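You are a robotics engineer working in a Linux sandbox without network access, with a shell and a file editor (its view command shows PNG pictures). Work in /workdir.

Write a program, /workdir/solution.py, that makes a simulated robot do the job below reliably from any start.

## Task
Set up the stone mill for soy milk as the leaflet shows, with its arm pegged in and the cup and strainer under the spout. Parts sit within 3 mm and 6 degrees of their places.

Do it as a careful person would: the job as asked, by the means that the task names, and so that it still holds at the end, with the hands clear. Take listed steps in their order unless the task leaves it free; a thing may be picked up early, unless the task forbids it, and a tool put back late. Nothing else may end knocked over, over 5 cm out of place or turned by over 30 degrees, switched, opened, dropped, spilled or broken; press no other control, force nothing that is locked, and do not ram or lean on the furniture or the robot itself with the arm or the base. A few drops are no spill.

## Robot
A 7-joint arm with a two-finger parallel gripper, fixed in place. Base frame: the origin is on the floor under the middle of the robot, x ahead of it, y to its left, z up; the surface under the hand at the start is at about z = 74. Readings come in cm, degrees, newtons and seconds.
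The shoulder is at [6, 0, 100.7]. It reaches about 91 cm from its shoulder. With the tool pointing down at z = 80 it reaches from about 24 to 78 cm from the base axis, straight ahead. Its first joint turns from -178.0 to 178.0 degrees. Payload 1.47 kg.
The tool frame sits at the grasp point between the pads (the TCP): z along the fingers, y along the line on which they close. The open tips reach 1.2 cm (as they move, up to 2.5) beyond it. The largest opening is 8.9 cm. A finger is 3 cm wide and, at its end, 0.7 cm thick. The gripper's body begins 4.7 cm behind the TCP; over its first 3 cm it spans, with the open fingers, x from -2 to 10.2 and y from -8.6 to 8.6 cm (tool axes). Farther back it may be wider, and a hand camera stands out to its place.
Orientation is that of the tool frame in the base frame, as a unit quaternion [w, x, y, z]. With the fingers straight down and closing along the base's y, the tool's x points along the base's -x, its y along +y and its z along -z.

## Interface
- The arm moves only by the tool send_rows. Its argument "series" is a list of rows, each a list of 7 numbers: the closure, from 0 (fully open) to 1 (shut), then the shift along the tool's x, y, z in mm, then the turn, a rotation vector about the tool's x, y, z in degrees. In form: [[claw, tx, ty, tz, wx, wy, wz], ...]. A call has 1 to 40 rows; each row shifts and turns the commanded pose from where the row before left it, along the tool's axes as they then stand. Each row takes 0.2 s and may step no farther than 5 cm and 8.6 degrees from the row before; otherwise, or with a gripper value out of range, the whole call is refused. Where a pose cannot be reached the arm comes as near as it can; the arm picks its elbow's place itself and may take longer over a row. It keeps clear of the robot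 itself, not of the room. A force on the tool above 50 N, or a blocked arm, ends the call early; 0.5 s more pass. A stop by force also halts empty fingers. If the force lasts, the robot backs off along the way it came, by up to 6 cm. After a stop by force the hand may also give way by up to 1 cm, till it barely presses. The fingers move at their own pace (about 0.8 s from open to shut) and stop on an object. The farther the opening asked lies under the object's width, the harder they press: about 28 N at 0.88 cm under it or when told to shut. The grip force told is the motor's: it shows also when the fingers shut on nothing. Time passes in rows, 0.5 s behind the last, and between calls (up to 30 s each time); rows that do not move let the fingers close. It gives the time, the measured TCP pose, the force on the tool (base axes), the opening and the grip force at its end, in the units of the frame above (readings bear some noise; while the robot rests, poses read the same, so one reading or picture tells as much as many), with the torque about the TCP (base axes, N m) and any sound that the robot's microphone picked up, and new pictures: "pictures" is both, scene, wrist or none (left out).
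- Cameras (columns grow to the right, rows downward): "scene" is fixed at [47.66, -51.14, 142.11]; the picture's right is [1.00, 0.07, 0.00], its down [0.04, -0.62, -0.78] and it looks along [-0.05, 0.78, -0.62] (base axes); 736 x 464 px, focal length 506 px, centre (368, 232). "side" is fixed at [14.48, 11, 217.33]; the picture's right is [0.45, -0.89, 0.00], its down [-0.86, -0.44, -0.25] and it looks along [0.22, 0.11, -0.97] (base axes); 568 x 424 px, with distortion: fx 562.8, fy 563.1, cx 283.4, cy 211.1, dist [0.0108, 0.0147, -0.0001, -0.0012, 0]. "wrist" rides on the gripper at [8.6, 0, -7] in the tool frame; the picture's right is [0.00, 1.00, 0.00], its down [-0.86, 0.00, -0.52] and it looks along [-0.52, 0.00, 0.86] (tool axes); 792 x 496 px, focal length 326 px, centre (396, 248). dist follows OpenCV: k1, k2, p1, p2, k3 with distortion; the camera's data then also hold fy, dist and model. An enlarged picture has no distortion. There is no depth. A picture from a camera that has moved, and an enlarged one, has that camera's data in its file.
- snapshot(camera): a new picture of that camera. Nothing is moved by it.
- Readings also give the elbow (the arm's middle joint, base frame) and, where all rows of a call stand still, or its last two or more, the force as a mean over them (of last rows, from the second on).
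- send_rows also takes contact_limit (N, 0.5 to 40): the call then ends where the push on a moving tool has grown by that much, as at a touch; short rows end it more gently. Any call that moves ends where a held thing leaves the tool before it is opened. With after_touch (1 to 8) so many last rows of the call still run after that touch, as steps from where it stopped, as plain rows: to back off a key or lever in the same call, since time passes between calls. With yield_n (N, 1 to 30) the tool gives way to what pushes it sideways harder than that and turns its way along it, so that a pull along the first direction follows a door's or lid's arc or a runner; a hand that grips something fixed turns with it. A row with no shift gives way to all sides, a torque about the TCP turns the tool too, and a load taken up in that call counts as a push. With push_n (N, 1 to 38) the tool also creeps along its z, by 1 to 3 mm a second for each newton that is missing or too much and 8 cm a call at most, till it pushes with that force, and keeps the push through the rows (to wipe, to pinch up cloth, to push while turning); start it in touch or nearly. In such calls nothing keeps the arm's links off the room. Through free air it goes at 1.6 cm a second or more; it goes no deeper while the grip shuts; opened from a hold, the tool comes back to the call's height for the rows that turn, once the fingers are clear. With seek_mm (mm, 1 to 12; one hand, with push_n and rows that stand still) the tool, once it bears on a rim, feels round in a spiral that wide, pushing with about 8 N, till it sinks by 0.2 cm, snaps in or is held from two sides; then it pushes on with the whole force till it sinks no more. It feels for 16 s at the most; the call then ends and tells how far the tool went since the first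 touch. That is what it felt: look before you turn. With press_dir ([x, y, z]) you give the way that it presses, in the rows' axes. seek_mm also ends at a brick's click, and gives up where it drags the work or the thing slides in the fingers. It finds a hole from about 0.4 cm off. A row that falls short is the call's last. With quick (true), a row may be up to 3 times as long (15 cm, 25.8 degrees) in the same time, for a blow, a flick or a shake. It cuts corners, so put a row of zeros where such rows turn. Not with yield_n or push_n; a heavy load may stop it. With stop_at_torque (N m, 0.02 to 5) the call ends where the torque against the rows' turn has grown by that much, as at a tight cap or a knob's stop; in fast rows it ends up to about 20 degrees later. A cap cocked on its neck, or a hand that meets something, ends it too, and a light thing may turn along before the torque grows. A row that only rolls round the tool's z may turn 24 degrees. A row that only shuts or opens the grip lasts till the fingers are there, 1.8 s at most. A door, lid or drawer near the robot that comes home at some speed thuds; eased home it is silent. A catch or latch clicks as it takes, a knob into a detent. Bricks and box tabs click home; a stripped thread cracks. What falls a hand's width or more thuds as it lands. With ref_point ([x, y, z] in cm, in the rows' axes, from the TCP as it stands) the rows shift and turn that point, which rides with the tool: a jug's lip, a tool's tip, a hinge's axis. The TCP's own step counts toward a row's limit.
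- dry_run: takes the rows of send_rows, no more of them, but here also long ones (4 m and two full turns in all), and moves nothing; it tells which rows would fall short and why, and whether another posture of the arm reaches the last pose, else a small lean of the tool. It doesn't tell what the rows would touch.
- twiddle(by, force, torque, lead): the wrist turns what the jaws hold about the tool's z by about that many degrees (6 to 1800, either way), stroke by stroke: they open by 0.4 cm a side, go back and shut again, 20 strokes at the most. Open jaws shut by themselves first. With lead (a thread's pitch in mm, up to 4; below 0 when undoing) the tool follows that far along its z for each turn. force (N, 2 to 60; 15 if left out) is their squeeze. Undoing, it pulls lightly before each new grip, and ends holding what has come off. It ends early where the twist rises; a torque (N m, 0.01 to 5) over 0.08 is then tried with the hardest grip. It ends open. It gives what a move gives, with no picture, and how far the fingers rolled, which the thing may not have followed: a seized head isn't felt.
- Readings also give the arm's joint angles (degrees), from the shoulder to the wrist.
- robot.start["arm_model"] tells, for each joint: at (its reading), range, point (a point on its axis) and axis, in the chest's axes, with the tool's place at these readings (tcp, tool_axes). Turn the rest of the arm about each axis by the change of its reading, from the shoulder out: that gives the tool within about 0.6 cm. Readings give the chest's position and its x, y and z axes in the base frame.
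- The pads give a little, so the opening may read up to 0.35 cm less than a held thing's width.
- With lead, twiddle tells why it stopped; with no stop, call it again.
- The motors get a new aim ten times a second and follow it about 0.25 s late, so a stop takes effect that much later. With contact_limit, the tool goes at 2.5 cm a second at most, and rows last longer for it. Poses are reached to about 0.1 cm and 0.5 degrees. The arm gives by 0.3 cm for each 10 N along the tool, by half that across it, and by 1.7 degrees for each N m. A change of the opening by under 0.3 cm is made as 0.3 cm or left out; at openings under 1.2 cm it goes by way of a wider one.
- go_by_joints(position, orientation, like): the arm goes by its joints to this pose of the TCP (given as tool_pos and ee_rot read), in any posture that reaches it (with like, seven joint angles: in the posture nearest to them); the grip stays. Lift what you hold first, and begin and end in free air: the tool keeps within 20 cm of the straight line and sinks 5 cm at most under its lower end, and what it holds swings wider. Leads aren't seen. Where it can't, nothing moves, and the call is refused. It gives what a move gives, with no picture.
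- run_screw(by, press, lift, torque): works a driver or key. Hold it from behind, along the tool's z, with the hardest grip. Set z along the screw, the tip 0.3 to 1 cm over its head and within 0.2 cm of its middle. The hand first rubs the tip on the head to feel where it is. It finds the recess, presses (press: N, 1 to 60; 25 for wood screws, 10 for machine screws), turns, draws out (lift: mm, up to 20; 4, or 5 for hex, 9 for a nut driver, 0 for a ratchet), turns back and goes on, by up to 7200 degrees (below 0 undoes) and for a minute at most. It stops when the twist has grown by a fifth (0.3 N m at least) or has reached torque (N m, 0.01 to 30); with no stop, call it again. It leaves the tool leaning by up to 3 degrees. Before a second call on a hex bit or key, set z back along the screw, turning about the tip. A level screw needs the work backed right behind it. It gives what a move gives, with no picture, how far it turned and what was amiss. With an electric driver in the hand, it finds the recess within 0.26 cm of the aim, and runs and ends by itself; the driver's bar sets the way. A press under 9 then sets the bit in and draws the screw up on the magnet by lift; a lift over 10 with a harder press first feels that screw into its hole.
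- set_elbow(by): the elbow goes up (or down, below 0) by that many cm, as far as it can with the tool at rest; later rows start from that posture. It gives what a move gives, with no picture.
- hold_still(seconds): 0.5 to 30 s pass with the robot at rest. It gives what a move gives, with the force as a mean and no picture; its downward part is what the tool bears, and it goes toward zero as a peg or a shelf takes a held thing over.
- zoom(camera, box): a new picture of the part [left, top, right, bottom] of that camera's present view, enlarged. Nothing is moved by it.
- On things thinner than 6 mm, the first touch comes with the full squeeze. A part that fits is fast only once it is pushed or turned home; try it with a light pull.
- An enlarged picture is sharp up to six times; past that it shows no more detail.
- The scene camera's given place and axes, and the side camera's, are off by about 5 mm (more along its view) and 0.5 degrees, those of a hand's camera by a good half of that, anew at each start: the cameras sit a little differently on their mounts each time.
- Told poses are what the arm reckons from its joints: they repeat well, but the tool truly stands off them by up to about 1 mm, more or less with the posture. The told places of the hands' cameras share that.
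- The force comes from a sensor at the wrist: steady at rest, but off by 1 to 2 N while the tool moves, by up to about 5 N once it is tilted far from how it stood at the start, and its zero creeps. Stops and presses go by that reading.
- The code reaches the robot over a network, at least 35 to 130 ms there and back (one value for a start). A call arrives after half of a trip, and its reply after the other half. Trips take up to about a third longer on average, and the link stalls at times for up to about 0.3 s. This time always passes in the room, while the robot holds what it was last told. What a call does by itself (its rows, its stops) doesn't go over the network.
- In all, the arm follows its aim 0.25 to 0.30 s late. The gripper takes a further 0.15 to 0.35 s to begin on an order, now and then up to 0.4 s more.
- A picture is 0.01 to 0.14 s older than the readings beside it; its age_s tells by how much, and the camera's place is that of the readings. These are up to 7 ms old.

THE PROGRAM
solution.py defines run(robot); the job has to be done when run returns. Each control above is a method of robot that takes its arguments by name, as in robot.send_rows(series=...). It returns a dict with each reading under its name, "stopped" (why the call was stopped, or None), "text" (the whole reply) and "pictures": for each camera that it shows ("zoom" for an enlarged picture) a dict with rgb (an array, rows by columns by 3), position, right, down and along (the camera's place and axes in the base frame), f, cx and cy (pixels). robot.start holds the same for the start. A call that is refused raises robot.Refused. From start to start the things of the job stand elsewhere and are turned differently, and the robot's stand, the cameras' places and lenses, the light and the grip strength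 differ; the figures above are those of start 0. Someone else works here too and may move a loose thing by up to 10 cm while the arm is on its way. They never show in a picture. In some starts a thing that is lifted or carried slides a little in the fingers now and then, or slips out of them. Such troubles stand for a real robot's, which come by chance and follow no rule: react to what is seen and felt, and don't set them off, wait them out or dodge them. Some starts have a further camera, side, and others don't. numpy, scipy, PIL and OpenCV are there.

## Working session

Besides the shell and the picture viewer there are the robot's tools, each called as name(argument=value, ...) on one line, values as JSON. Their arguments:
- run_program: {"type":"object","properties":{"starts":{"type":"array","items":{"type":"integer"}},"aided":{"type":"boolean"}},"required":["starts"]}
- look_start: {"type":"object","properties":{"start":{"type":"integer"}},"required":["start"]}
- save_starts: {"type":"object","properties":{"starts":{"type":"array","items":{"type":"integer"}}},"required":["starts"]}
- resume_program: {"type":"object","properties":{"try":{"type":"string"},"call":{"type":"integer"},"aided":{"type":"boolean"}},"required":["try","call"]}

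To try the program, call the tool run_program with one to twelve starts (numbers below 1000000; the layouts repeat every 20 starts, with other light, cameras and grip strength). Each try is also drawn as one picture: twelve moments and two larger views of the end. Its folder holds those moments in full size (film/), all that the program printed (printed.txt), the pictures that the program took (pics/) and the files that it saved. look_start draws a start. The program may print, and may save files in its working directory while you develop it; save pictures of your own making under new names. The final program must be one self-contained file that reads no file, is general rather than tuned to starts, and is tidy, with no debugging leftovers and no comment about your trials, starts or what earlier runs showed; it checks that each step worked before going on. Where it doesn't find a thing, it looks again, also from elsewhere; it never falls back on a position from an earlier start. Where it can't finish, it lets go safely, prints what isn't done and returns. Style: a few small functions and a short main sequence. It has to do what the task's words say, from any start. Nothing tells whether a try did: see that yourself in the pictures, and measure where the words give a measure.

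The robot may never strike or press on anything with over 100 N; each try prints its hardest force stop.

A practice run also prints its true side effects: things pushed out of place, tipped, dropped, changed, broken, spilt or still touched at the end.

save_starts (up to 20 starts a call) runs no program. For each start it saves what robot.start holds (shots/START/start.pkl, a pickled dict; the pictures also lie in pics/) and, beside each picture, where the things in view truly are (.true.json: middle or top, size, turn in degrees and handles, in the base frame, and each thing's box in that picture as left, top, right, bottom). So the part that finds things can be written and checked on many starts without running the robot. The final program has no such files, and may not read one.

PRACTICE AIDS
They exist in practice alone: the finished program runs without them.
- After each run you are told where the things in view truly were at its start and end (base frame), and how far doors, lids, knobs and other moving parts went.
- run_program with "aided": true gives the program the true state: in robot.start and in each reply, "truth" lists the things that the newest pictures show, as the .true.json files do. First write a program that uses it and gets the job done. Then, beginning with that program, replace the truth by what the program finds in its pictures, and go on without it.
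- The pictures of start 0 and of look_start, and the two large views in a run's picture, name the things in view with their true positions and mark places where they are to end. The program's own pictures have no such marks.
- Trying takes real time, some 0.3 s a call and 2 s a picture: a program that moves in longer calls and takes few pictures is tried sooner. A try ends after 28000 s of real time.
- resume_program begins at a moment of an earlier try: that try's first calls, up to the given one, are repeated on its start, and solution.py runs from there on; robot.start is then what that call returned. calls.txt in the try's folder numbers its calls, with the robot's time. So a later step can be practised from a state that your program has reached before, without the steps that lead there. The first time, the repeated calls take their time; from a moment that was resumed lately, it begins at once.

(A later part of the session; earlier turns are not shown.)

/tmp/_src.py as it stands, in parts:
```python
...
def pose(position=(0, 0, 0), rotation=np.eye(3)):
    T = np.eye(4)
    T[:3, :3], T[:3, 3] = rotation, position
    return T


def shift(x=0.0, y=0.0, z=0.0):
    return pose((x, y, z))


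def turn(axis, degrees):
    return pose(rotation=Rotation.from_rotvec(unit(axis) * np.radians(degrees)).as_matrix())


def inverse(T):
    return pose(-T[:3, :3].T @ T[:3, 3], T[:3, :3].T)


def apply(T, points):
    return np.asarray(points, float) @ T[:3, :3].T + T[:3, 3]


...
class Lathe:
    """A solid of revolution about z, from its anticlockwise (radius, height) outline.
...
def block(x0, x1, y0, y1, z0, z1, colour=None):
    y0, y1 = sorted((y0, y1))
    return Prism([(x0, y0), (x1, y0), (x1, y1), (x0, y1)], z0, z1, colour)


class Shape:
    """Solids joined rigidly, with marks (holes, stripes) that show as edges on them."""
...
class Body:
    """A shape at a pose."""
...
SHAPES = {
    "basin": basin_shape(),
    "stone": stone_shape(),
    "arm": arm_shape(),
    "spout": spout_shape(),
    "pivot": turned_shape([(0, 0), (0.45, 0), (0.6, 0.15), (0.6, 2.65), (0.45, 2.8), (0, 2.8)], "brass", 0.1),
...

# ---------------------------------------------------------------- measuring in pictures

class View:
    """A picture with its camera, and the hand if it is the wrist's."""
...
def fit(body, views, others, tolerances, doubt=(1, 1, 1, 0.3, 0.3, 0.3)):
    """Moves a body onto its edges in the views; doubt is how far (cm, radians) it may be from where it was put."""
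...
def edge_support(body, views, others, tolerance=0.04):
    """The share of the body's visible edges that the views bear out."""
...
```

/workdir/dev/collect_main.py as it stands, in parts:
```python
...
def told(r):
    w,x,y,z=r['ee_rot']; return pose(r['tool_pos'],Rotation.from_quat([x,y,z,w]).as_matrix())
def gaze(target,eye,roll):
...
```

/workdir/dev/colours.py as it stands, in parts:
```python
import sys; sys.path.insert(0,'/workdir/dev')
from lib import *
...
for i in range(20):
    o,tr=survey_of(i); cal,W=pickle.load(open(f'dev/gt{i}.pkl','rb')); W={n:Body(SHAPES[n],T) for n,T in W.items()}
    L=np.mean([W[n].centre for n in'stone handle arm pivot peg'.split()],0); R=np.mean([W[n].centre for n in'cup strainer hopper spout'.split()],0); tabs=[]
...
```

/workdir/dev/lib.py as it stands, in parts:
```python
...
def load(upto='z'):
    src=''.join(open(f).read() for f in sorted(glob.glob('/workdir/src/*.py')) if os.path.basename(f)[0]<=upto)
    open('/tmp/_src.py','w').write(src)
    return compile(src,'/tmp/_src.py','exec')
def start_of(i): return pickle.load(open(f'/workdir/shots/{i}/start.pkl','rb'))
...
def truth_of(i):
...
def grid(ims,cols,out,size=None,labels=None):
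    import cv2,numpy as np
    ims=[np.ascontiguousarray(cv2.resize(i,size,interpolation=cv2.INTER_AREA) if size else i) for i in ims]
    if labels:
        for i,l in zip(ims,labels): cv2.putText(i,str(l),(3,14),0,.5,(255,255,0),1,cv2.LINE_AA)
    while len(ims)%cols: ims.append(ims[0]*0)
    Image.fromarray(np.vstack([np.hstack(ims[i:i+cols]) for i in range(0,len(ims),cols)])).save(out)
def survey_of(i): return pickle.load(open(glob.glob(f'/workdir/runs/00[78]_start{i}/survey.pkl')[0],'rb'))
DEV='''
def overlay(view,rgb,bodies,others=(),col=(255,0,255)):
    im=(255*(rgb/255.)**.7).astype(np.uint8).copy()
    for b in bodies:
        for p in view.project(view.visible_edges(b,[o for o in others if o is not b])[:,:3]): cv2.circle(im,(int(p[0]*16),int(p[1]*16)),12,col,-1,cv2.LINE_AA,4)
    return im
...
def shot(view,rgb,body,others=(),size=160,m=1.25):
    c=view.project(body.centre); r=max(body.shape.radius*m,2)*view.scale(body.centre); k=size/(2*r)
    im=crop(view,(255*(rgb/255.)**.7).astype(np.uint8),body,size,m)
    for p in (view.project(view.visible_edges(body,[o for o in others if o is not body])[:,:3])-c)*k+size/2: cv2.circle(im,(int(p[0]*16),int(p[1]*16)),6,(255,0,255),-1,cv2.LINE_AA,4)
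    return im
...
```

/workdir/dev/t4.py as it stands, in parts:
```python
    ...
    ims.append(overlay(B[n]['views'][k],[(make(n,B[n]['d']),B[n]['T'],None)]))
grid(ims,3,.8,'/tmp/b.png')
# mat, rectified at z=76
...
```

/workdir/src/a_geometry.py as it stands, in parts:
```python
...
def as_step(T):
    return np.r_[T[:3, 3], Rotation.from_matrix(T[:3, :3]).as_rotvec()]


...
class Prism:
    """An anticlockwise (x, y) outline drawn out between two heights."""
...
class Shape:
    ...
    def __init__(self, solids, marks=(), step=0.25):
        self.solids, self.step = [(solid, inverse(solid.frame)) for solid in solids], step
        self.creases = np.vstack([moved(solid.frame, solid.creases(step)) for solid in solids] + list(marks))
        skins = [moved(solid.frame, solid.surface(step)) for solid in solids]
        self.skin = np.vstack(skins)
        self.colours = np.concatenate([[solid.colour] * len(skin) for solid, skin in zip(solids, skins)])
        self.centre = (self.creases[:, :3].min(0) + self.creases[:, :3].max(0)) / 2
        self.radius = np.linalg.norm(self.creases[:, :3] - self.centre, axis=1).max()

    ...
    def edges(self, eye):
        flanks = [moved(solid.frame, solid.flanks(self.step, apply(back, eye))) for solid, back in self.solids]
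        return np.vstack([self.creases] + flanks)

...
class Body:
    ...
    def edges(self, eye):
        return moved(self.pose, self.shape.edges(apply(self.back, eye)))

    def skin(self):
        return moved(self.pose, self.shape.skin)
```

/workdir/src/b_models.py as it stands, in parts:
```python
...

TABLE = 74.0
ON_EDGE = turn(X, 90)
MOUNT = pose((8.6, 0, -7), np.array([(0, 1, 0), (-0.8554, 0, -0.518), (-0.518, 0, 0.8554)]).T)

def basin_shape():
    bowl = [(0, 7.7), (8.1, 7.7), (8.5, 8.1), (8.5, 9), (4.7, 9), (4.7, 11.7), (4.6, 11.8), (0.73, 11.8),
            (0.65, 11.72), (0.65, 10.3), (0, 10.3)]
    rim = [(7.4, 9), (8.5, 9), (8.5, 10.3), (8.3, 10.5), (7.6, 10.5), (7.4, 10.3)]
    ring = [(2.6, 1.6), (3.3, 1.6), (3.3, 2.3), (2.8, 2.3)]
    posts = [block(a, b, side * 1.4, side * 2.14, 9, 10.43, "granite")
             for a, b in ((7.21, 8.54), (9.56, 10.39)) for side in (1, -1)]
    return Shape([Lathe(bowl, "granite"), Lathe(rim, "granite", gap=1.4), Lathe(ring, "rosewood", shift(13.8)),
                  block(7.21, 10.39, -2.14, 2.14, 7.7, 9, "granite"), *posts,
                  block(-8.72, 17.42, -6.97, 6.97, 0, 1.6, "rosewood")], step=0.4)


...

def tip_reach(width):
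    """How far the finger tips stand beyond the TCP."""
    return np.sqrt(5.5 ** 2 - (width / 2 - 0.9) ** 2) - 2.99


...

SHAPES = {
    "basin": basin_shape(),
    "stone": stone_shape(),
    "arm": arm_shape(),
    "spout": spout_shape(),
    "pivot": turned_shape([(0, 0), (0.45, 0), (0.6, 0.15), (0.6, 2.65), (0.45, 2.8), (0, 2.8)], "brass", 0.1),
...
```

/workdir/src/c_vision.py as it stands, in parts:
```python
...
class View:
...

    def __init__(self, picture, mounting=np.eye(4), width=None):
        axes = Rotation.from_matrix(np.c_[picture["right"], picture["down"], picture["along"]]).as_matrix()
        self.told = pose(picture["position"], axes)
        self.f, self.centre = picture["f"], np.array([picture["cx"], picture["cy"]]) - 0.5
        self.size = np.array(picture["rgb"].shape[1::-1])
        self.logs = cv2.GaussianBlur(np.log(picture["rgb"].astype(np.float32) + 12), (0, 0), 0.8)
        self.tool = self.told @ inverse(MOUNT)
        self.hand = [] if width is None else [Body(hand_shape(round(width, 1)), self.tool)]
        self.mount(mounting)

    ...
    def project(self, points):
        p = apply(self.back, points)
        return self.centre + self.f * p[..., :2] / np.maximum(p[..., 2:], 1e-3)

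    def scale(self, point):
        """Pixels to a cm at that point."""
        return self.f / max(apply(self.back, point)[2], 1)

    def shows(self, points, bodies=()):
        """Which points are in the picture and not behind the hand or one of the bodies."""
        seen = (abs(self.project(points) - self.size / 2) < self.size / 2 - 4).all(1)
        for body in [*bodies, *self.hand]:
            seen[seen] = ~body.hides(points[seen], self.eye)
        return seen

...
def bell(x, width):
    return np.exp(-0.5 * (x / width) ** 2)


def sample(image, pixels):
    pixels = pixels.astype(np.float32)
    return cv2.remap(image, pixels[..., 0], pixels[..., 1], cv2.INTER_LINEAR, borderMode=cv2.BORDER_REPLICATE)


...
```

View /tmp/a.png

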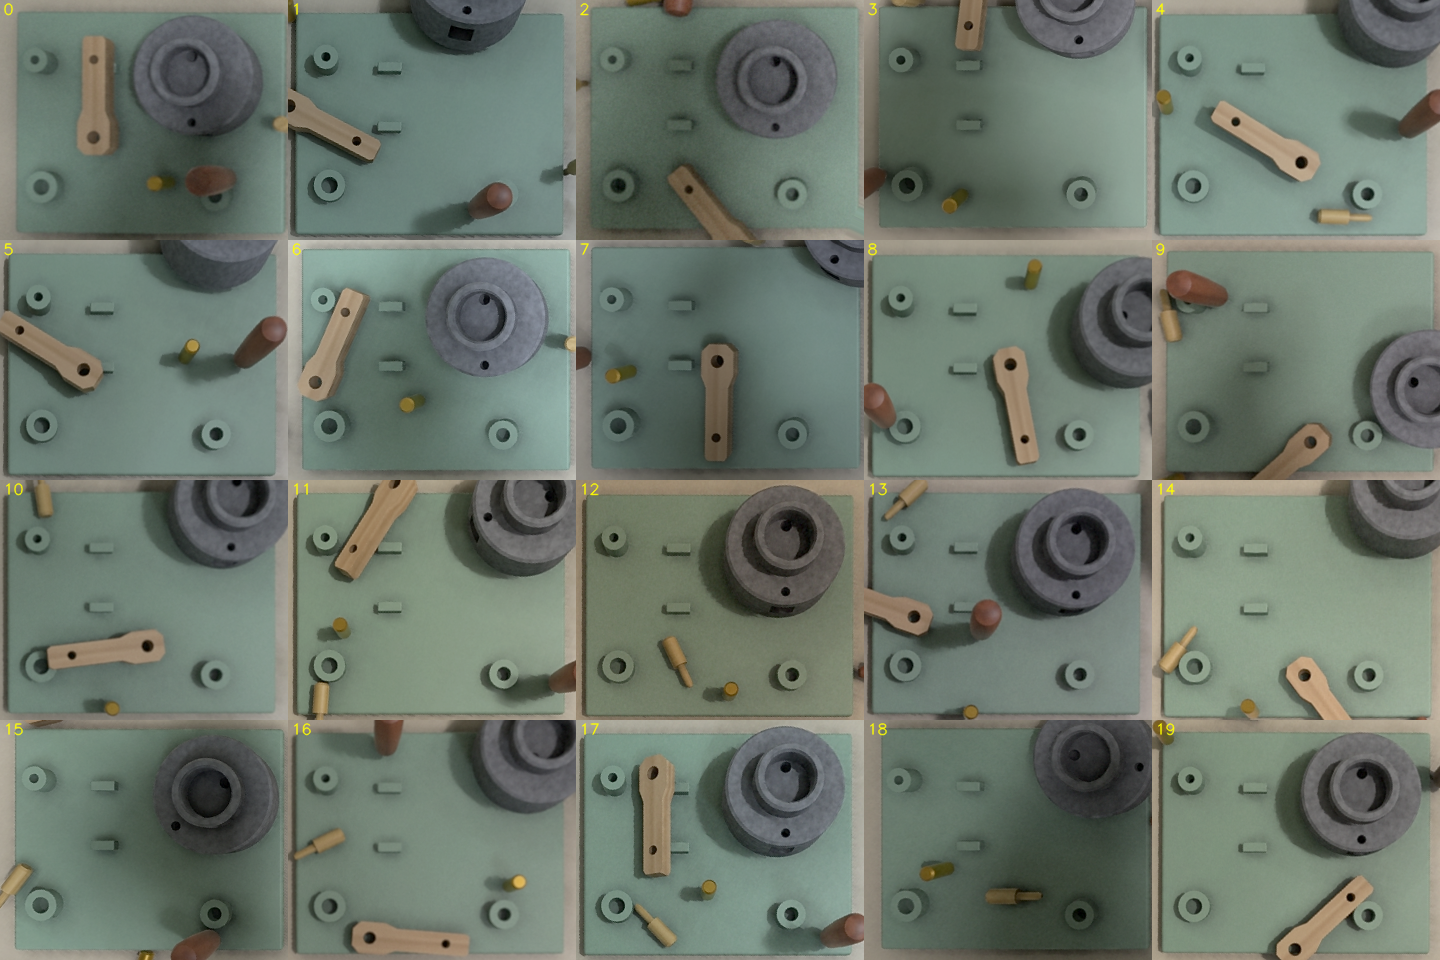

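```bash
cd /workdir && cat > /tmp/t1.py <<'E'
import sys; sys.path.insert(0,'/workdir/dev')
from lib import *
exec(load()); exec(DEV)
def ring(R,r,h): return Shape([Lathe([(r,0),(R,0),(R,h),(r,h)])],step=.1)
items={'A':(ring(1.25,.65,1.1),(-8.5,-5.45)),'B':(ring(1.2,.55,1.1),(5.95,-6.1)),'C':(ring(1.,.35,1.4),(-9.1,5.1)),'r1':(Shape([block(-.9,.9,-.3,.3,0,.8)],step=.1),(-3.5,4.3)),'r2':(Shape([block(-.9,.9,-.3,.3,0,.8)],step=.1),(-3.5,-.6))}
R={k:[] for k in items}; ims=[]
for i in range(20):
    o,tr=survey_of(i); cal,W=pickle.load(open(f'dev/gt{i}.pkl','rb')); W={n:Body(SHAPES[n],T) for n,T in W.items()}; M=pickle.load(open(f'dev/leftmat{i}.pkl','rb'))
    V=[View(z,cal) for t,z,r in o if t=='left']
    for k,(sh,p) in items.items():
        b=fit(Body(sh,M@shift(*p,1)),V,W.values(),[.2,.1,.07,.05,.04],(.3,.3,.3,.001,.001,.001)); R[k].append([*apply(inverse(M),b.pose[:3,3]),edge_support(b,V,W.values())])
        if i in(3,14): ims.append(shot(V[0],[z for t,z,r in o if t=='left'][0]['rgb'],b,(),160,1))
for k,v in R.items(): print(k,np.median(v,0).round(2),np.subtract(*np.percentile(v,(75,25),axis=0)).round(2))
grid(ims,5,'/tmp/b.png')
ims=[]
for i in (6,19,3,10):
    p=start_of(i)['pictures']['scene']; ims.append(p['rgb'])
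grid(ims,2,'/tmp/a.png')
a=np.array(Image.open('/tmp/a.png')); b=np.array(Image.open('/tmp/b.png')); c=np.zeros((a.shape[0]+b.shape[0],a.shape[1],3),np.uint8); c[:a.shape[0]]=a; c[a.shape[0]:,:b.shape[1]]=b; Image.fromarray(c).save('/tmp/a.png')
E
python3 /tmp/t1.py
```

```text
A [-8.57 -5.46  0.89  0.73] [0.07 0.06 0.08 0.04]
B [ 5.94 -6.17  0.96  0.76] [0.05 0.06 0.1  0.07]
C [-8.86  5.05  0.99  0.78] [0.07 0.04 0.09 0.06]
r1 [-3.52  4.52  0.88  0.57] [0.12 0.09 0.1  0.07]
r2 [-3.52 -0.5   0.91  0.58] [0.11 0.05 0.16 0.06]
```

View /tmp/a.png

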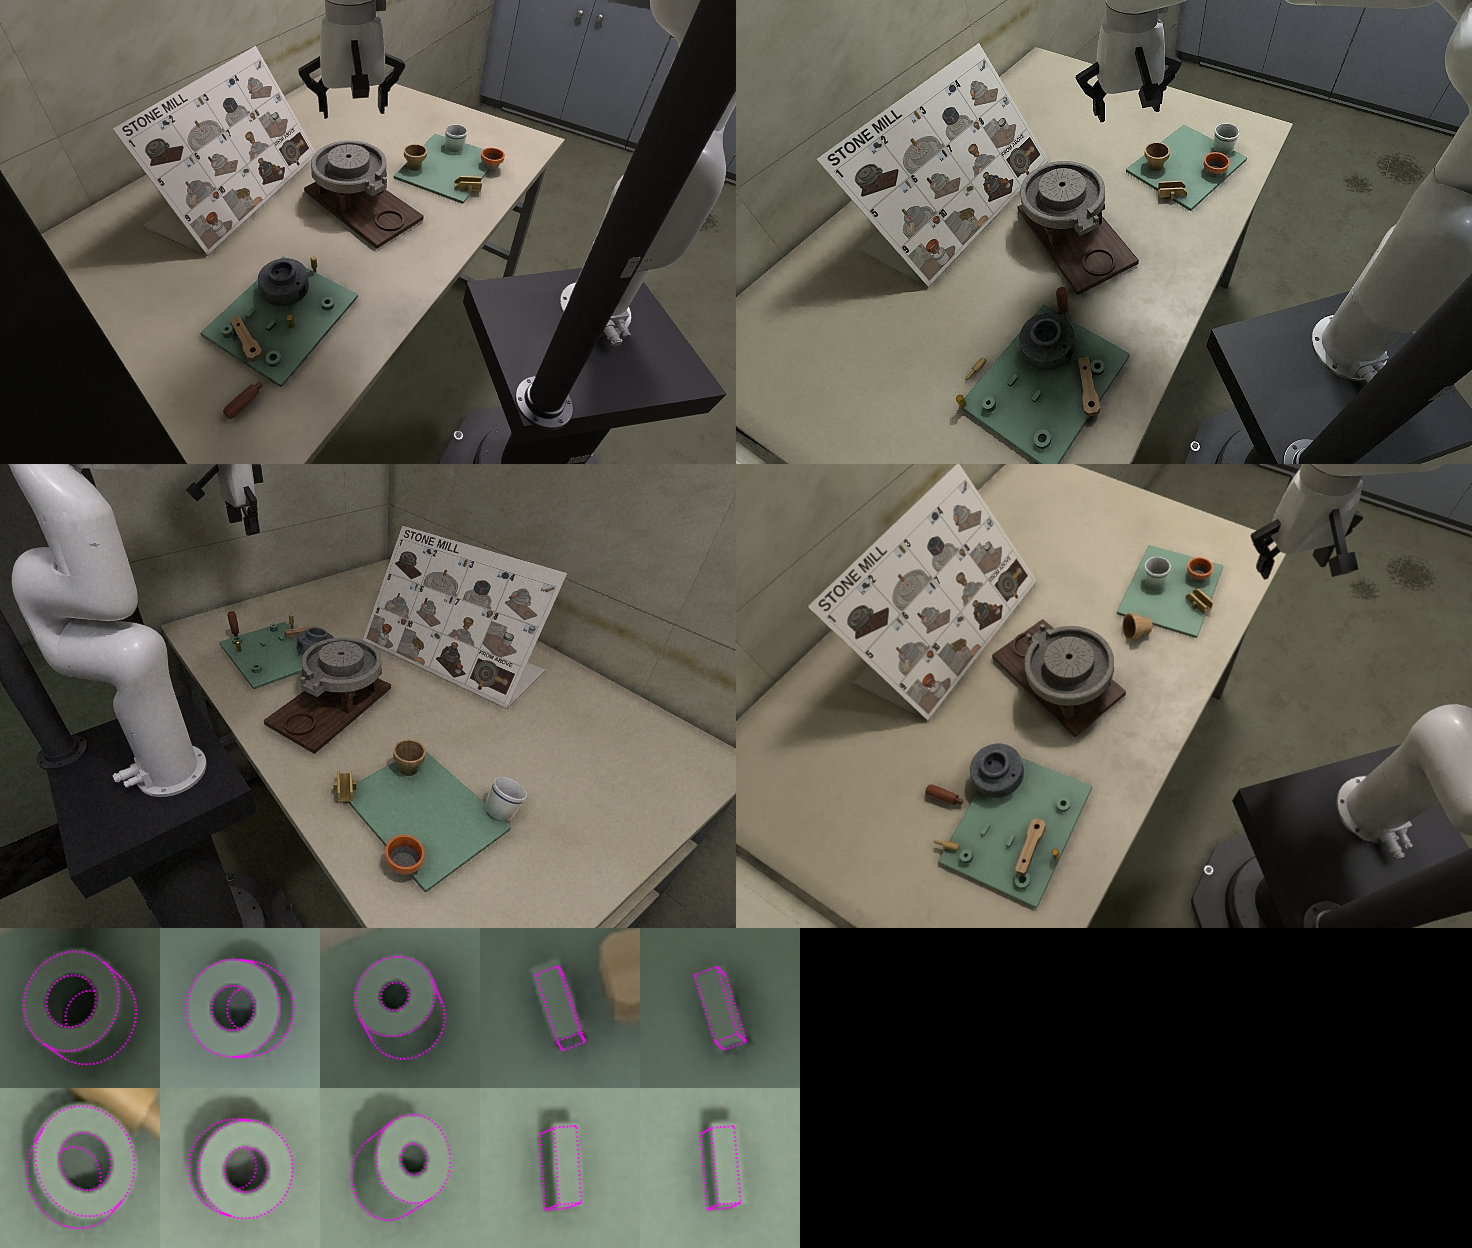

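```bash
cd /workdir && cat > /tmp/t1.py <<'E'
import sys; sys.path.insert(0,'/workdir/dev')
from lib import *
exec(load()); exec(DEV)
def hit(i,px,z,cam='scene'):
    v=View(start_of(i)['pictures'][cam]); d=v.camera[:3,:3]@np.r_[(np.array(px)-v.centre)/v.f,1]; return (v.eye+d*(z-v.eye[2])/d[2]).round(1)
print('mast',hit(6,(545,402),74.5),hit(3,(62,752-464),74.5),'arm base',hit(3,(172,770-464),74.5),hit(6,(598,305),74.5))
print('mast width',hit(6,(530,385),77),hit(6,(562,400),77))
for i,cs in((6,[(113,128),(257,45),(215,256)]),(19,[(816-736,158),(950-736,38),(930-736,288)]),(10,[(808-736,606-464),(929-736,721-464),(1039-736,589-464)])):
    T=truth_of(i).get('leaflet'); zs=(100.4,100.4,74.1) if i!=10 else (100.4,74.1,74.1)
    P=np.array([hit(i,c,z) for c,z in zip(cs,zs)])
    print(i,apply(inverse(shift(*T['centre'][:2],74)@turn(Z,T['yaw'])),P).round(1) if T else np.linalg.norm(P[1]-P[2]))
for i,cs in((6,[(564,139),(375,60)]),(3,[(160,626-464),(735,757-464),(388,561-464)])):
    print(i,[hit(i,c,74) for c in cs])
# table corners from side camera
for i,cs in((8,[(30,8),(305,10),(324,193),(16,190)]),(16,[(36,18),(343,64),(336,244),(5,180)])):
    P=np.array([hit(i,np.array(c)*568/360,74,'side') for c in cs]); print(i,np.linalg.norm(P-np.roll(P,1,0),axis=1).round(1))
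E
python3 /tmp/t1.py
```

```text
mast [-10.6  16.1  74.5] [-11.1  16.7  74.5] arm base [ 5.3 -0.3 74.5] [ 6.4 -1.8 74.5]
mast width [-8.6 18.4 77. ] [-11.8  14.5  77. ]
6 [[-20.6   4.8  26.4]
 [ 21.4   4.1  26.4]
 [-20.1 -11.7   0.1]]
19 [[-20.6   6.   26.4]
 [ 20.4  12.2  26.4]
 [-20.8  -9.9   0.1]]
10 39.74342712952671
6 [array([ 61.7, -20.9,  74. ]), array([118.8,  22.3,  74. ])]
3 [array([18.6, 55.7, 74. ]), array([ 97.2, -59. ,  74. ]), array([97.4, 55.4, 74. ])]
8 [ 81.7 124.5  81.8 123.7]
16 [ 81.6 147.   80.8 128.4]
```

```bash
cd /workdir && git init -q 2>/dev/null; mv src/d_arm.py src/e_arm.py && python3 - <<'E'
s=open('src/b_models.py').read()
s=s.replace('''def tip_reach(''','''def rack_shape():
    """The mat that carries three ring holders and two ribs."""
    rings = [Lathe([(hole, 1), (outer, 1), (outer, top), (hole, top)], "mat", shift(x, y))
             for x, y, outer, hole, top in ((-8.57, -5.46, 1.25, 0.65, 2), (5.94, -6.17, 1.2, 0.55, 2.05),
                                            (-8.86, 5.05, 1, 0.35, 2.4))]
    ribs = [block(-4.52, -2.52, y - 0.3, y + 0.3, 1, 1.8, "mat") for y in (-0.5, 4.5)]
    return Shape([block(-11.5, 11.5, -9.5, 9.5, 0, 1, "mat"), *rings, *ribs], step=0.4)


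def leaflet_shape():
    plate = [(0, 0), (0.4, 0), (15.6, 26.3), (15.25, 26.5)]
    return Shape([Prism(plate, -21, 21, "granite", turn(Z, 90) @ ON_EDGE)], step=1)


def tip_reach(''')
s=s.replace('''SHAPES = {
''','''SHAPES = {
    "rack": rack_shape(),
    "mat": Shape([block(-11.5, 11.5, -9.5, 9.5, 0, 1, "mat")], step=0.4),
    "leaflet": leaflet_shape(),
''')
s=s.replace('''

def basin_shape():''','''
# Log of red and of blue over green, against the table top: the two means, their spreads and their correlation.
COLOURS = {
    "table": (0, 0, 0.014, 0.021, -0.17),
    "mat": (-0.228, -0.006, 0.022, 0.022, 0.5),
    "rosewood": (0.169, -0.015, 0.043, 0.05, -0.76),
    "granite": (-0.019, 0.07, 0.012, 0.018, -0.17),
    "slate": (-0.07, 0.15, 0.016, 0.022, 0.16),
    "red": (0.361, -0.149, 0.076, 0.053, -0.53),
    "beech": (0.157, -0.191, 0.045, 0.06, -0.7),
    "china": (-0.055, 0.089, 0.033, 0.033, 0.66),
    "bamboo": (0.103, -0.26, 0.036, 0.092, -0.6),
    "mesh": (0.012, 0.071, 0.065, 0.043, -0.8),
    "orange": (0.456, -0.312, 0.108, 0.137, -0.85),
    "brass": (0.157, -0.771, 0.074, 0.152, -0.6),
}


def basin_shape():''')
s=s.replace("TABLE = 74.0\n","TABLE, TABLE_SIZE = 74.0, (124, 80)\n")
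open('src/b_models.py','w').write(s)
s=open('src/c_vision.py').read()
s=s.replace("def __init__(self, picture, mounting=np.eye(4), width=None):","def __init__(self, picture, mounting=np.eye(4), width=None, white=(0, 0)):")
s=s.replace("        self.tool = self.told @","        self.white, self.tool = white, self.told @").replace("self.white, self.tool = white, self.told @","self.white, self.tool = white, self.told @")
s=s.replace('''    def scale(self, point):''','''    def unproject(self, pixels, depth):
        return apply(self.camera, depth * np.c_[(pixels - self.centre) / self.f, np.ones(len(pixels))])

    def chroma(self, pixels):
        logs = sample(self.logs, pixels)
        return logs[..., ::2] - logs[..., 1:2] - self.white

    def scale(self, point):''')
open('src/c_vision.py','w').write(s)
s=open('src/a_geometry.py').read()
s=s.replace('''        self.colours = np.concatenate([[solid.colour] * len(skin) for solid, skin in zip(solids, skins)])
''','''        self.colours = list(dict.fromkeys(solid.colour for solid in solids))
        self.paint = np.repeat([self.colours.index(solid.colour) for solid in solids], [len(skin) for skin in skins])
''')
s+='''
    def turned(self, rotation):
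        """The body turned about its middle, in the base's axes."""
        return Body(self.shape, pose(self.centre) @ rotation @ pose(-self.centre) @ self.pose)
'''
open('src/a_geometry.py','w').write(s)
E
cat > src/d_search.py <<'E'


# ---------------------------------------------------------------- finding things

def likeness(chroma, colour):
    """From -1 to 1: how much rather the pixels are of this colour than of the others."""
    odds = {}
    for name, (red, blue, red_spread, blue_spread, link) in COLOURS.items():
        a, b = (chroma[..., 0] - red) / red_spread, (chroma[..., 1] - blue) / blue_spread
        far = (a * a - 2 * link * a * b + b * b) / (1 - link ** 2)
        odds[name] = (1 + far / 4) ** -3 / (red_spread * blue_spread * np.sqrt(1 - link ** 2))
    anything = 0.05 + 0.03 * sum(odds.values()) + 0.3 * (odds["table"] + odds["mat"])
    own = odds[colour] * (3 if colour in ("table", "mat") else 1)
    return (own - anything) / (own + anything)


def ground_grid(centre, reach, cell, z=TABLE):
    steps = np.arange(-reach, reach + cell / 2, cell)
    return np.stack(np.broadcast_arrays(centre[0] + steps, centre[1] + steps[:, None], z), -1)


def table_white(view):
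    """The commonest chroma of the surface under the camera."""
    points = ground_grid(view.eye + 15 * view.camera[:3, 2], 30, 1.5).reshape(-1, 3)
    chroma = view.chroma(view.project(points[view.shows(points)])[None])[0] + view.white
    white = np.median(chroma, 0)
    for width in np.geomspace(0.06, 0.02, 12):
        white = np.average(chroma, 0, bell(chroma - white, width).prod(1) + 1e-12)
    return white


def colour_map(points, views, colour, masks):
    """The likeness at a grid of points, over the views that show them; 0 where none does."""
    total, count = 0, 0.3
    for view in views:
        seen = view.shows(points.reshape(-1, 3), masks).reshape(points.shape[:2])
        total, count = total + seen * likeness(view.chroma(view.project(points)), colour), count + seen
    return (total / count).astype(np.float32)


def find_rectangle(views, colour, size, z, near, headings, masks):
    """The pose on the table at which a level rectangle of that colour stands out best, and by how much."""
    likely = colour_map(ground_grid(near, 100, 1, z), views, colour, masks)
    best = -np.inf, None
    for heading in headings:
        frame = shift(*near[:2], TABLE) @ turn(Z, heading)
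        level = sample(likely, apply(frame, ground_grid((0, 0), 50, 1))[..., :2] - near[:2] + 100)
        level = sample(likely, apply(frame, ground_grid((0, 0), 120, 1))[..., :2] - near[:2] + 100)
        inner, edge, outer = (cv2.boxFilter(level, -1, (size[0] + k, size[1] + k), normalize=False) for k in (-6, 0, 6))
        contrast = ((edge - inner) - (outer - edge))[60:-60, 60:-60] / (12 * sum(size))
        y, x = np.unravel_index(contrast.argmax(), contrast.shape)
        if contrast[y, x] > best[0]:
            best = contrast[y, x], frame @ shift(x - 60, y - 60)
    return best[::-1]


class Patch:
    """The colours of one view round a place, against which silhouettes of one shape are scored."""

    def __init__(self, view, shape, place, reach, masks, others):
        self.view, self.shape, self.place = view, shape, place
        self.cell = 1.3 * shape.step * view.scale(place)
        self.half, self.slack = (int(length / (1.3 * shape.step)) + 4 for length in (1.2 * shape.radius, reach))
        pixels = view.project(place) + self.cell * ground_grid((0, 0), self.half + self.slack, 1)[..., :2]
        depth, flat = view.f / view.scale(place), pixels.reshape(-1, 2)
        seen = view.shows(view.unproject(flat, max(depth - shape.radius, 1)), others)
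        seen &= view.shows(view.unproject(flat, 3 * depth), masks)
        chroma = view.chroma(pixels)
        self.maps = [(likeness(chroma, colour) * seen.reshape(pixels.shape[:2])).astype(np.float32)
                     for colour in shape.colours]
        self.weight = seen.mean()

    def scores(self, body, offsets):
        """Up to 1, for each offset of the body: its colours lie under its silhouette, and not round it."""
        points, middle = apply(body.pose, self.shape.skin[:, :3]), self.view.project(body.centre)
        order = np.argsort(-apply(self.view.back, points)[:, 2])
        x, y = np.clip(np.round((self.view.project(points) - middle) / self.cell) + self.half, 0, 2 * self.half)[order].T
        paint = np.zeros((2 * self.half + 1,) * 2, np.uint8)
        paint[y.astype(int), x.astype(int)] = self.shape.paint[order] + 1
        inside = cv2.morphologyEx(np.sign(paint), cv2.MORPH_CLOSE, np.ones((2, 2)), anchor=(0, 0)) * 0 + np.sign(paint)
        ring = cv2.dilate(inside, np.ones((5, 5))) - inside
        parts = [(image, paint == k + 1) for k, image in enumerate(self.maps)] + [(-np.max(self.maps, 0), ring)]
        total = sum(cv2.matchTemplate(image, mask.astype(np.float32), cv2.TM_CCORR) for image, mask in parts)
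        at = (self.view.project(body.centre + offsets) - self.view.project(self.place)) / self.cell + self.slack
        return sample(total, at[None])[0] / (inside.sum() + ring.sum())


def colour_masks(shape, others):
    """The known bodies that could be taken for this shape by their colour."""
    return [body for body in others if body.shape.radius < 30 and any(
        likeness(np.array(COLOURS[theirs][:2]), shape.colours[0]) > -0.5 for theirs in body.shape.colours)]


def colour_support(body, views, others):
    patches = [Patch(view, body.shape, body.centre, 0, colour_masks(body.shape, others), others) for view in views]
    return np.average([patch.scores(body, np.zeros((1, 3)))[0] for patch in patches],
                      weights=[patch.weight + 1e-6 for patch in patches])


def likely_places(shape, views, others, ground, count):
    """The places over the ground grid where the shape's first colour gathers."""
    points = ground + min(shape.radius / 3, 2) * Z
    likely = colour_map(points, views, shape.colours[0], colour_masks(shape, others))
    cell = points[0, 1, 0] - points[0, 0, 0]
    likely = cv2.GaussianBlur(np.maximum(likely, -0.2), (0, 0), 0.45 * shape.radius / cell)
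    places = []
    while len(places) < count and likely.max() > -0.03:
        places.append(ground.reshape(-1, 3)[likely.argmax()])
        likely[np.linalg.norm(ground - places[-1], axis=2) < 1.2 * shape.radius] = -1
    return places


def resting_turns(name):
    yaws = [turn(Z, yaw) for yaw in range(0, 360, 15)]
    if name == "basin":
        return yaws
    if name in ("arm", "spout"):
        return [yaw @ turn(X, roll) for yaw in yaws for roll in ((0, 90) if name == "arm" else (0, 90, 180, 270))]
    return [np.eye(4), turn(X, 180)] + [yaw @ ON_EDGE for yaw in yaws]


def best_silhouette(bodies, patches, reach):
    """For each of the bodies, its score and the body shifted to where its silhouette fits best."""
    shape = bodies[0].shape
    offsets = np.mgrid[-reach:reach:15j, -reach:reach:15j, -0.5:0.5:3j].reshape(3, -1).T
    found = []
    for body in bodies:
        scores = sum(patch.weight * patch.scores(body, offsets) for patch in patches)
        scores = scores / sum(patch.weight for patch in patches) - 0.02 * abs(offsets[:, 2])
        found.append((scores.max(), Body(shape, pose(offsets[scores.argmax()]) @ body.pose)))
    return sorted(found, key=lambda pair: -pair[0])


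def guesses_at(name, place, views, others):
    """A few unlike poses in which the thing may rest at this place, with their scores, and the patches there."""
    shape = SHAPES[name]
    reach = 0.8 + 0.35 * shape.radius
    bodies = [Body(shape, T @ pose(-shape.centre)) for T in resting_turns(name)]
    bodies = [Body(shape, pose(place - body.skin()[:, 2].min() * Z) @ body.pose) for body in bodies]
    middle = np.mean([body.centre for body in bodies], 0)
    patches = [Patch(view, shape, middle, 1.5 * reach + 1.5, colour_masks(shape, others), others)
               for view in views if view.shows(middle[None])[0]]
    guesses = []
    for score, body in best_silhouette(bodies, patches, reach) if patches else ():
        if len(guesses) < 5 and all(np.linalg.norm(as_step(body.back @ other.pose)[3:]) > 0.9 for _, other, _ in guesses):
            guesses.append((score, body, patches))
    return guesses


def settle(name, body, patches, views, others):
    """Refines a guess, first by its silhouette and then by its edges."""
    axes = (Z,) if name == "basin" else (X, Y, Z)
    for degrees in 14, 8, 4:
        turns = [body] + [body.turned(turn(axis, sign * degrees)) for axis in axes for sign in (1, -1)]
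        body = best_silhouette(turns, patches, 0.5)[0][1]
    body = fit(body, views, others, (0.3, 0.25, 0.2, 0.15, 0.1, 0.07, 0.05))
    return spin_to_marks(body, views, others) if name == "stone" else body


def spin_to_marks(body, views, others):
    spins = [Body(body.shape, body.pose @ turn(Z, degrees)) for degrees in range(0, 360, 5)]
    return fit(max(spins, key=lambda spun: edge_support(spun, views, others, 0.08)), views, others, (0.1, 0.07, 0.05))


def support(body, views, others):
    """Up to 2: how well edges and colours bear the body out."""
    return edge_support(body, views, others) + colour_support(body, views, others)


def find(name, views, others, ground):
    """The best-supported body of that name on the ground grid, and its support."""
    places = likely_places(SHAPES[name], views, others, ground, 4)
    guesses = sorted((guess for place in places for guess in guesses_at(name, place, views, others)), key=lambda g: -g[0])
    found = [(0, None)]
    for score, body, patches in guesses[:7]:
        if score > guesses[0][0] - 0.3:
            showing = [patch.view for patch in patches]
            body = settle(name, body, patches, showing, others)
            found.append((support(body, showing, others), body))
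    return sorted(found, key=lambda pair: -pair[0])
E
python3 - <<'E'
s=open('/workdir/src/d_search.py').read()
s=s.replace('''        level = sample(likely, apply(frame, ground_grid((0, 0), 50, 1))[..., :2] - near[:2] + 100)
''','').replace("inside = cv2.morphologyEx(np.sign(paint), cv2.MORPH_CLOSE, np.ones((2, 2)), anchor=(0, 0)) * 0 + np.sign(paint)","inside = np.sign(paint)")
open('/workdir/src/d_search.py','w').write(s)
E
cat > dev/test_room.py <<'E'
import sys; sys.path.insert(0,'/workdir/dev')
from lib import *
exec(load()); exec(DEV)
ims=[]
for i in map(int,sys.argv[2:]):
    o,tr=survey_of(i); cal,W=pickle.load(open(f'dev/gt{i}.pkl','rb')); W={n:Body(SHAPES[n],T) for n,T in W.items()}; s=start_of(i)
    t0=time.time()
    v0=View(s['pictures']['wrist'],width=8.87); v0.white=table_white(v0)
    r0=find('basin',[v0],[],ground_grid(s['tool_pos'],70,1))
    vs=[View(z,cal,8.87) for t,z,r in o if t=='full']; ov=[View(z,cal,8.87) for t,z,r in o if t=='over']; ov=min(ov,key=lambda v:np.linalg.norm(v.eye-W['basin'].centre))
    wh=table_white(ov)
    for v in vs+[ov]: v.white=wh
    r1=find('basin',[ov],[],ground_grid(s['tool_pos'],70,1))
    e=lambda r:f"{r[0][0]:.2f}/{r[1][0] if len(r)>1 else 0:.2f} "+(str((as_step(W['basin'].back@r[0][1].pose)*[1,1,1,57,57,57]).round().astype(int)) if r[0][1] else '-')
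    t1=time.time(); V=vs+[ov]; B=W['basin']; h=np.degrees(np.arctan2(B.centre[1],B.centre[0]-6))-90
    Tb,st=find_rectangle(V,'table',TABLE_SIZE,TABLE,B.centre,np.arange(h-50,h+50,1.5),[B])
    h=np.degrees(np.arctan2(Tb[1,0],Tb[0,0])); M=[]
    for k in range(2):
        T,sc=find_rectangle(V,'mat',(23,19),TABLE+1,B.centre,np.arange(h-45,h+45,3),[B]+[m for m,_ in M]); M.append((Body(SHAPES['mat'],T),sc))
    Lf,sl=find_rectangle(V,'granite',(43,9),TABLE,B.centre,np.arange(h-30,h+30,2),[B]); L=Body(SHAPES['leaflet'],Lf@shift(0,-4.5))
    L2=fit(L,V,[B],[2,1.5,1,.7,.5,.3,.2],(3,3,.01,.001,.001,.1))
    print(i,(v0.white-wh).round(3),e(r0),e(r1),f'table {st:.2f} mats {M[0][1]:.2f} {M[1][1]:.2f} leaf {sl:.2f} {edge_support(L2,V,[B],.2):.2f}',apply(inverse(Tb),[B.centre,L2.pose[:3,3],M[0][0].centre,M[1][0].centre])[:,:2].round().tolist(),round(t1-t0,1),round(time.time()-t1,1))
    rgb=[z['rgb'] for t,z,r in o if t=='over' and np.allclose(z['position'],ov.told[:3,3])][0]
    im=overlay(ov,rgb,[Body(Shape([block(-62,62,-40,40,-.1,0)],step=1),Tb),L2]+[m for m,_ in M]); ims.append(cv2.dilate((im==(255,0,255)).all(2).astype(np.uint8),np.ones((2,2)))[...,None]*0+im)
grid(ims,3,sys.argv[1],size=(560,350))
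E
python3 dev/test_room.py /tmp/a.png 0 1 2 3 4 5 6 7 8 9 > /tmp/o1 2>&1 & python3 dev/test_room.py /tmp/b.png 10 11 12 13 14 15 16 17 18 19 > /tmp/o2 2>&1; wait; cat /tmp/o1 /tmp/o2
```

```text
0 [-0.003  0.001] 1.26/0.98 [0 0 0 0 0 2] 1.46/0.00 [ 0  0  0 -1  0  0] table 0.09 mats 0.62 0.62 leaf 0.22 0.34 [[21.0, -31.0], [60.0, -12.0], [-15.0, -27.0], [-15.0, -27.0]] 1.6 1.0
1 [ 0.003 -0.019] 1.01/0.98 [ 0  0 -1  0 -1 -2] 1.47/1.01 [0 0 0 0 0 0] table 0.09 mats 0.68 0.68 leaf 0.25 0.20 [[-9.0, -5.0], [-11.0, -41.0], [20.0, -1.0], [20.0, -1.0]] 2.7 1.0
2 [ 0.    -0.003] 1.31/0.92 [1 0 0 0 0 0] 1.45/0.97 [ 0  0  0 -1  0  0] table 0.09 mats 0.65 0.65 leaf 0.22 0.78 [[52.0, 16.0], [24.0, 30.0], [32.0, -4.0], [32.0, -4.0]] 1.9 1.0
3 [ 0.004 -0.028] 0.32/0.31 [-24  50   0  -2  -2 121] 0.47/0.44 [-27  24   0   1  -2 156] table 0.09 mats 0.65 0.65 leaf 0.26 0.15 [[-3.0, 51.0], [-11.0, 22.0], [30.0, 50.0], [30.0, 50.0]] 3.1 1.0
4 [-0.003  0.007] 1.11/0.00 [  0   0   0   0   0 179] 1.24/0.92 [ 0  0  0 -1  0  0] table 0.09 mats 0.60 0.60 leaf 0.28 0.61 [[1.0, 14.0], [-4.0, -25.0], [-31.0, 1.0], [-31.0, 1.0]] 2.3 1.0
5 [ 0.005 -0.027] 1.06/0.74 [ 0  0 -1  1 -1  0] 1.46/1.08 [ 0  0  0 -1  0  0] table 0.10 mats 0.67 0.67 leaf 0.29 0.41 [[-17.0, 1.0], [-69.0, 26.0], [17.0, 6.0], [17.0, 6.0]] 1.9 1.0
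6 [-0.     0.002] 0.98/0.94 [  0   0   0   0   0 163] 1.51/0.99 [0 0 0 0 0 0] table 0.08 mats 0.60 0.60 leaf 0.23 0.81 [[29.0, 57.0], [17.0, 76.0], [-4.0, 49.0], [-4.0, 49.0]] 2.0 1.0
7 [ 0. -0.] 1.42/0.00 [0 0 0 0 0 0] 1.46/1.01 [0 0 0 0 0 0] table 0.10 mats 0.66 0.66 leaf 0.22 0.79 [[-1.0, 52.0], [8.0, 80.0], [-32.0, 49.0], [-32.0, 49.0]] 2.0 1.0
8 [ 0.    -0.005] 1.46/0.89 [ 0  0 -1  0  0  0] 1.34/0.98 [0 0 0 0 0 0] table 0.09 mats 0.61 0.61 leaf 0.32 0.28 [[-17.0, -50.0], [-28.0, -76.0], [8.0, -50.0], [8.0, -50.0]] 2.1 1.1
9 [-0.001  0.005] 1.07/0.85 [0 0 0 0 0 4] 1.45/0.00 [0 0 0 0 0 0] table 0.09 mats 0.57 0.57 leaf 0.21 0.69 [[-16.0, 11.0], [-26.0, 28.0], [12.0, 9.0], [12.0, 9.0]] 1.7 1.0
10 [-0.039 -0.042] 0.79/0.68 [ 0  0  0 -1  0 -3] 1.44/0.00 [0 0 0 0 0 0] table 0.11 mats 0.60 0.60 leaf 0.23 0.84 [[-2.0, 21.0], [-2.0, 39.0], [-32.0, 11.0], [-32.0, 11.0]] 2.1 1.0
11 [-0.001  0.005] 1.27/0.93 [0 0 0 0 0 0] 1.41/0.91 [0 0 0 1 0 0] table 0.09 mats 0.65 0.65 leaf 0.24 0.86 [[-3.0, 10.0], [-7.0, 33.0], [26.0, 6.0], [26.0, 6.0]] 2.2 1.0
12 [-0.02  -0.016] 0.99/0.63 [ 0  0 -1  1  0 -1] 1.35/0.99 [ 0  0  0 -1  0  0] table 0.10 mats 0.66 0.66 leaf 0.24 0.88 [[-45.0, -40.0], [-40.0, -13.0], [-75.0, -32.0], [-75.0, -32.0]] 2.5 1.0
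13 [-0.002  0.005] 1.35/1.09 [0 0 0 0 0 0] 1.46/0.00 [ 0  0  0 -1  0  0] table 0.10 mats 0.65 0.65 leaf 0.25 0.85 [[-4.0, 15.0], [9.0, 34.0], [-32.0, 9.0], [-32.0, 9.0]] 1.5 1.0
14 [ 0.001 -0.008] 1.36/0.96 [0 0 0 0 0 0] 1.40/0.89 [ 0  0  0 -1  0  0] table 0.09 mats 0.58 0.58 leaf 0.26 0.84 [[2.0, -7.0], [-8.0, 10.0], [-30.0, -17.0], [-30.0, -17.0]] 2.0 1.0
15 [ 0.    -0.006] 1.25/0.94 [0 0 0 0 0 0] 1.42/0.90 [ 0  0  0 -1  0  0] table 0.09 mats 0.61 0.61 leaf 0.31 0.54 [[42.0, -8.0], [43.0, -44.0], [13.0, -19.0], [13.0, -19.0]] 2.0 1.0
16 [-0.003 -0.003] 0.93/0.00 [  0   0   1   0   0 110] 1.38/0.91 [ 0  0  0 -1  0  0] table 0.12 mats 0.57 0.57 leaf 0.23 0.71 [[-1.0, 21.0], [-4.0, 40.0], [26.0, 13.0], [26.0, 13.0]] 1.6 1.0
17 [-0.002  0.004] 0.95/0.70 [  0   0   0   0   0 129] 1.37/0.96 [ 0  0  0  0  0 -2] table 0.10 mats 0.64 0.64 leaf 0.23 0.90 [[-3.0, 12.0], [-8.0, 33.0], [-39.0, 8.0], [-39.0, 8.0]] 2.4 1.0
18 [ 0.    -0.003] 0.98/0.76 [  0   0   0   0   0 152] 1.45/0.95 [0 0 0 1 0 0] table 0.10 mats 0.61 0.61 leaf 0.25 0.83 [[-3.0, 52.0], [3.0, 76.0], [26.0, 47.0], [26.0, 47.0]] 2.4 1.0
19 [-0.002  0.004] 1.03/0.92 [   1    0    0    0    0 -176] 1.42/0.94 [0 0 0 1 0 0] table 0.10 mats 0.63 0.63 leaf 0.19 0.87 [[-2.0, 19.0], [-4.0, 38.0], [-32.0, 11.0], [-32.0, 11.0]] 2.2 1.0
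```

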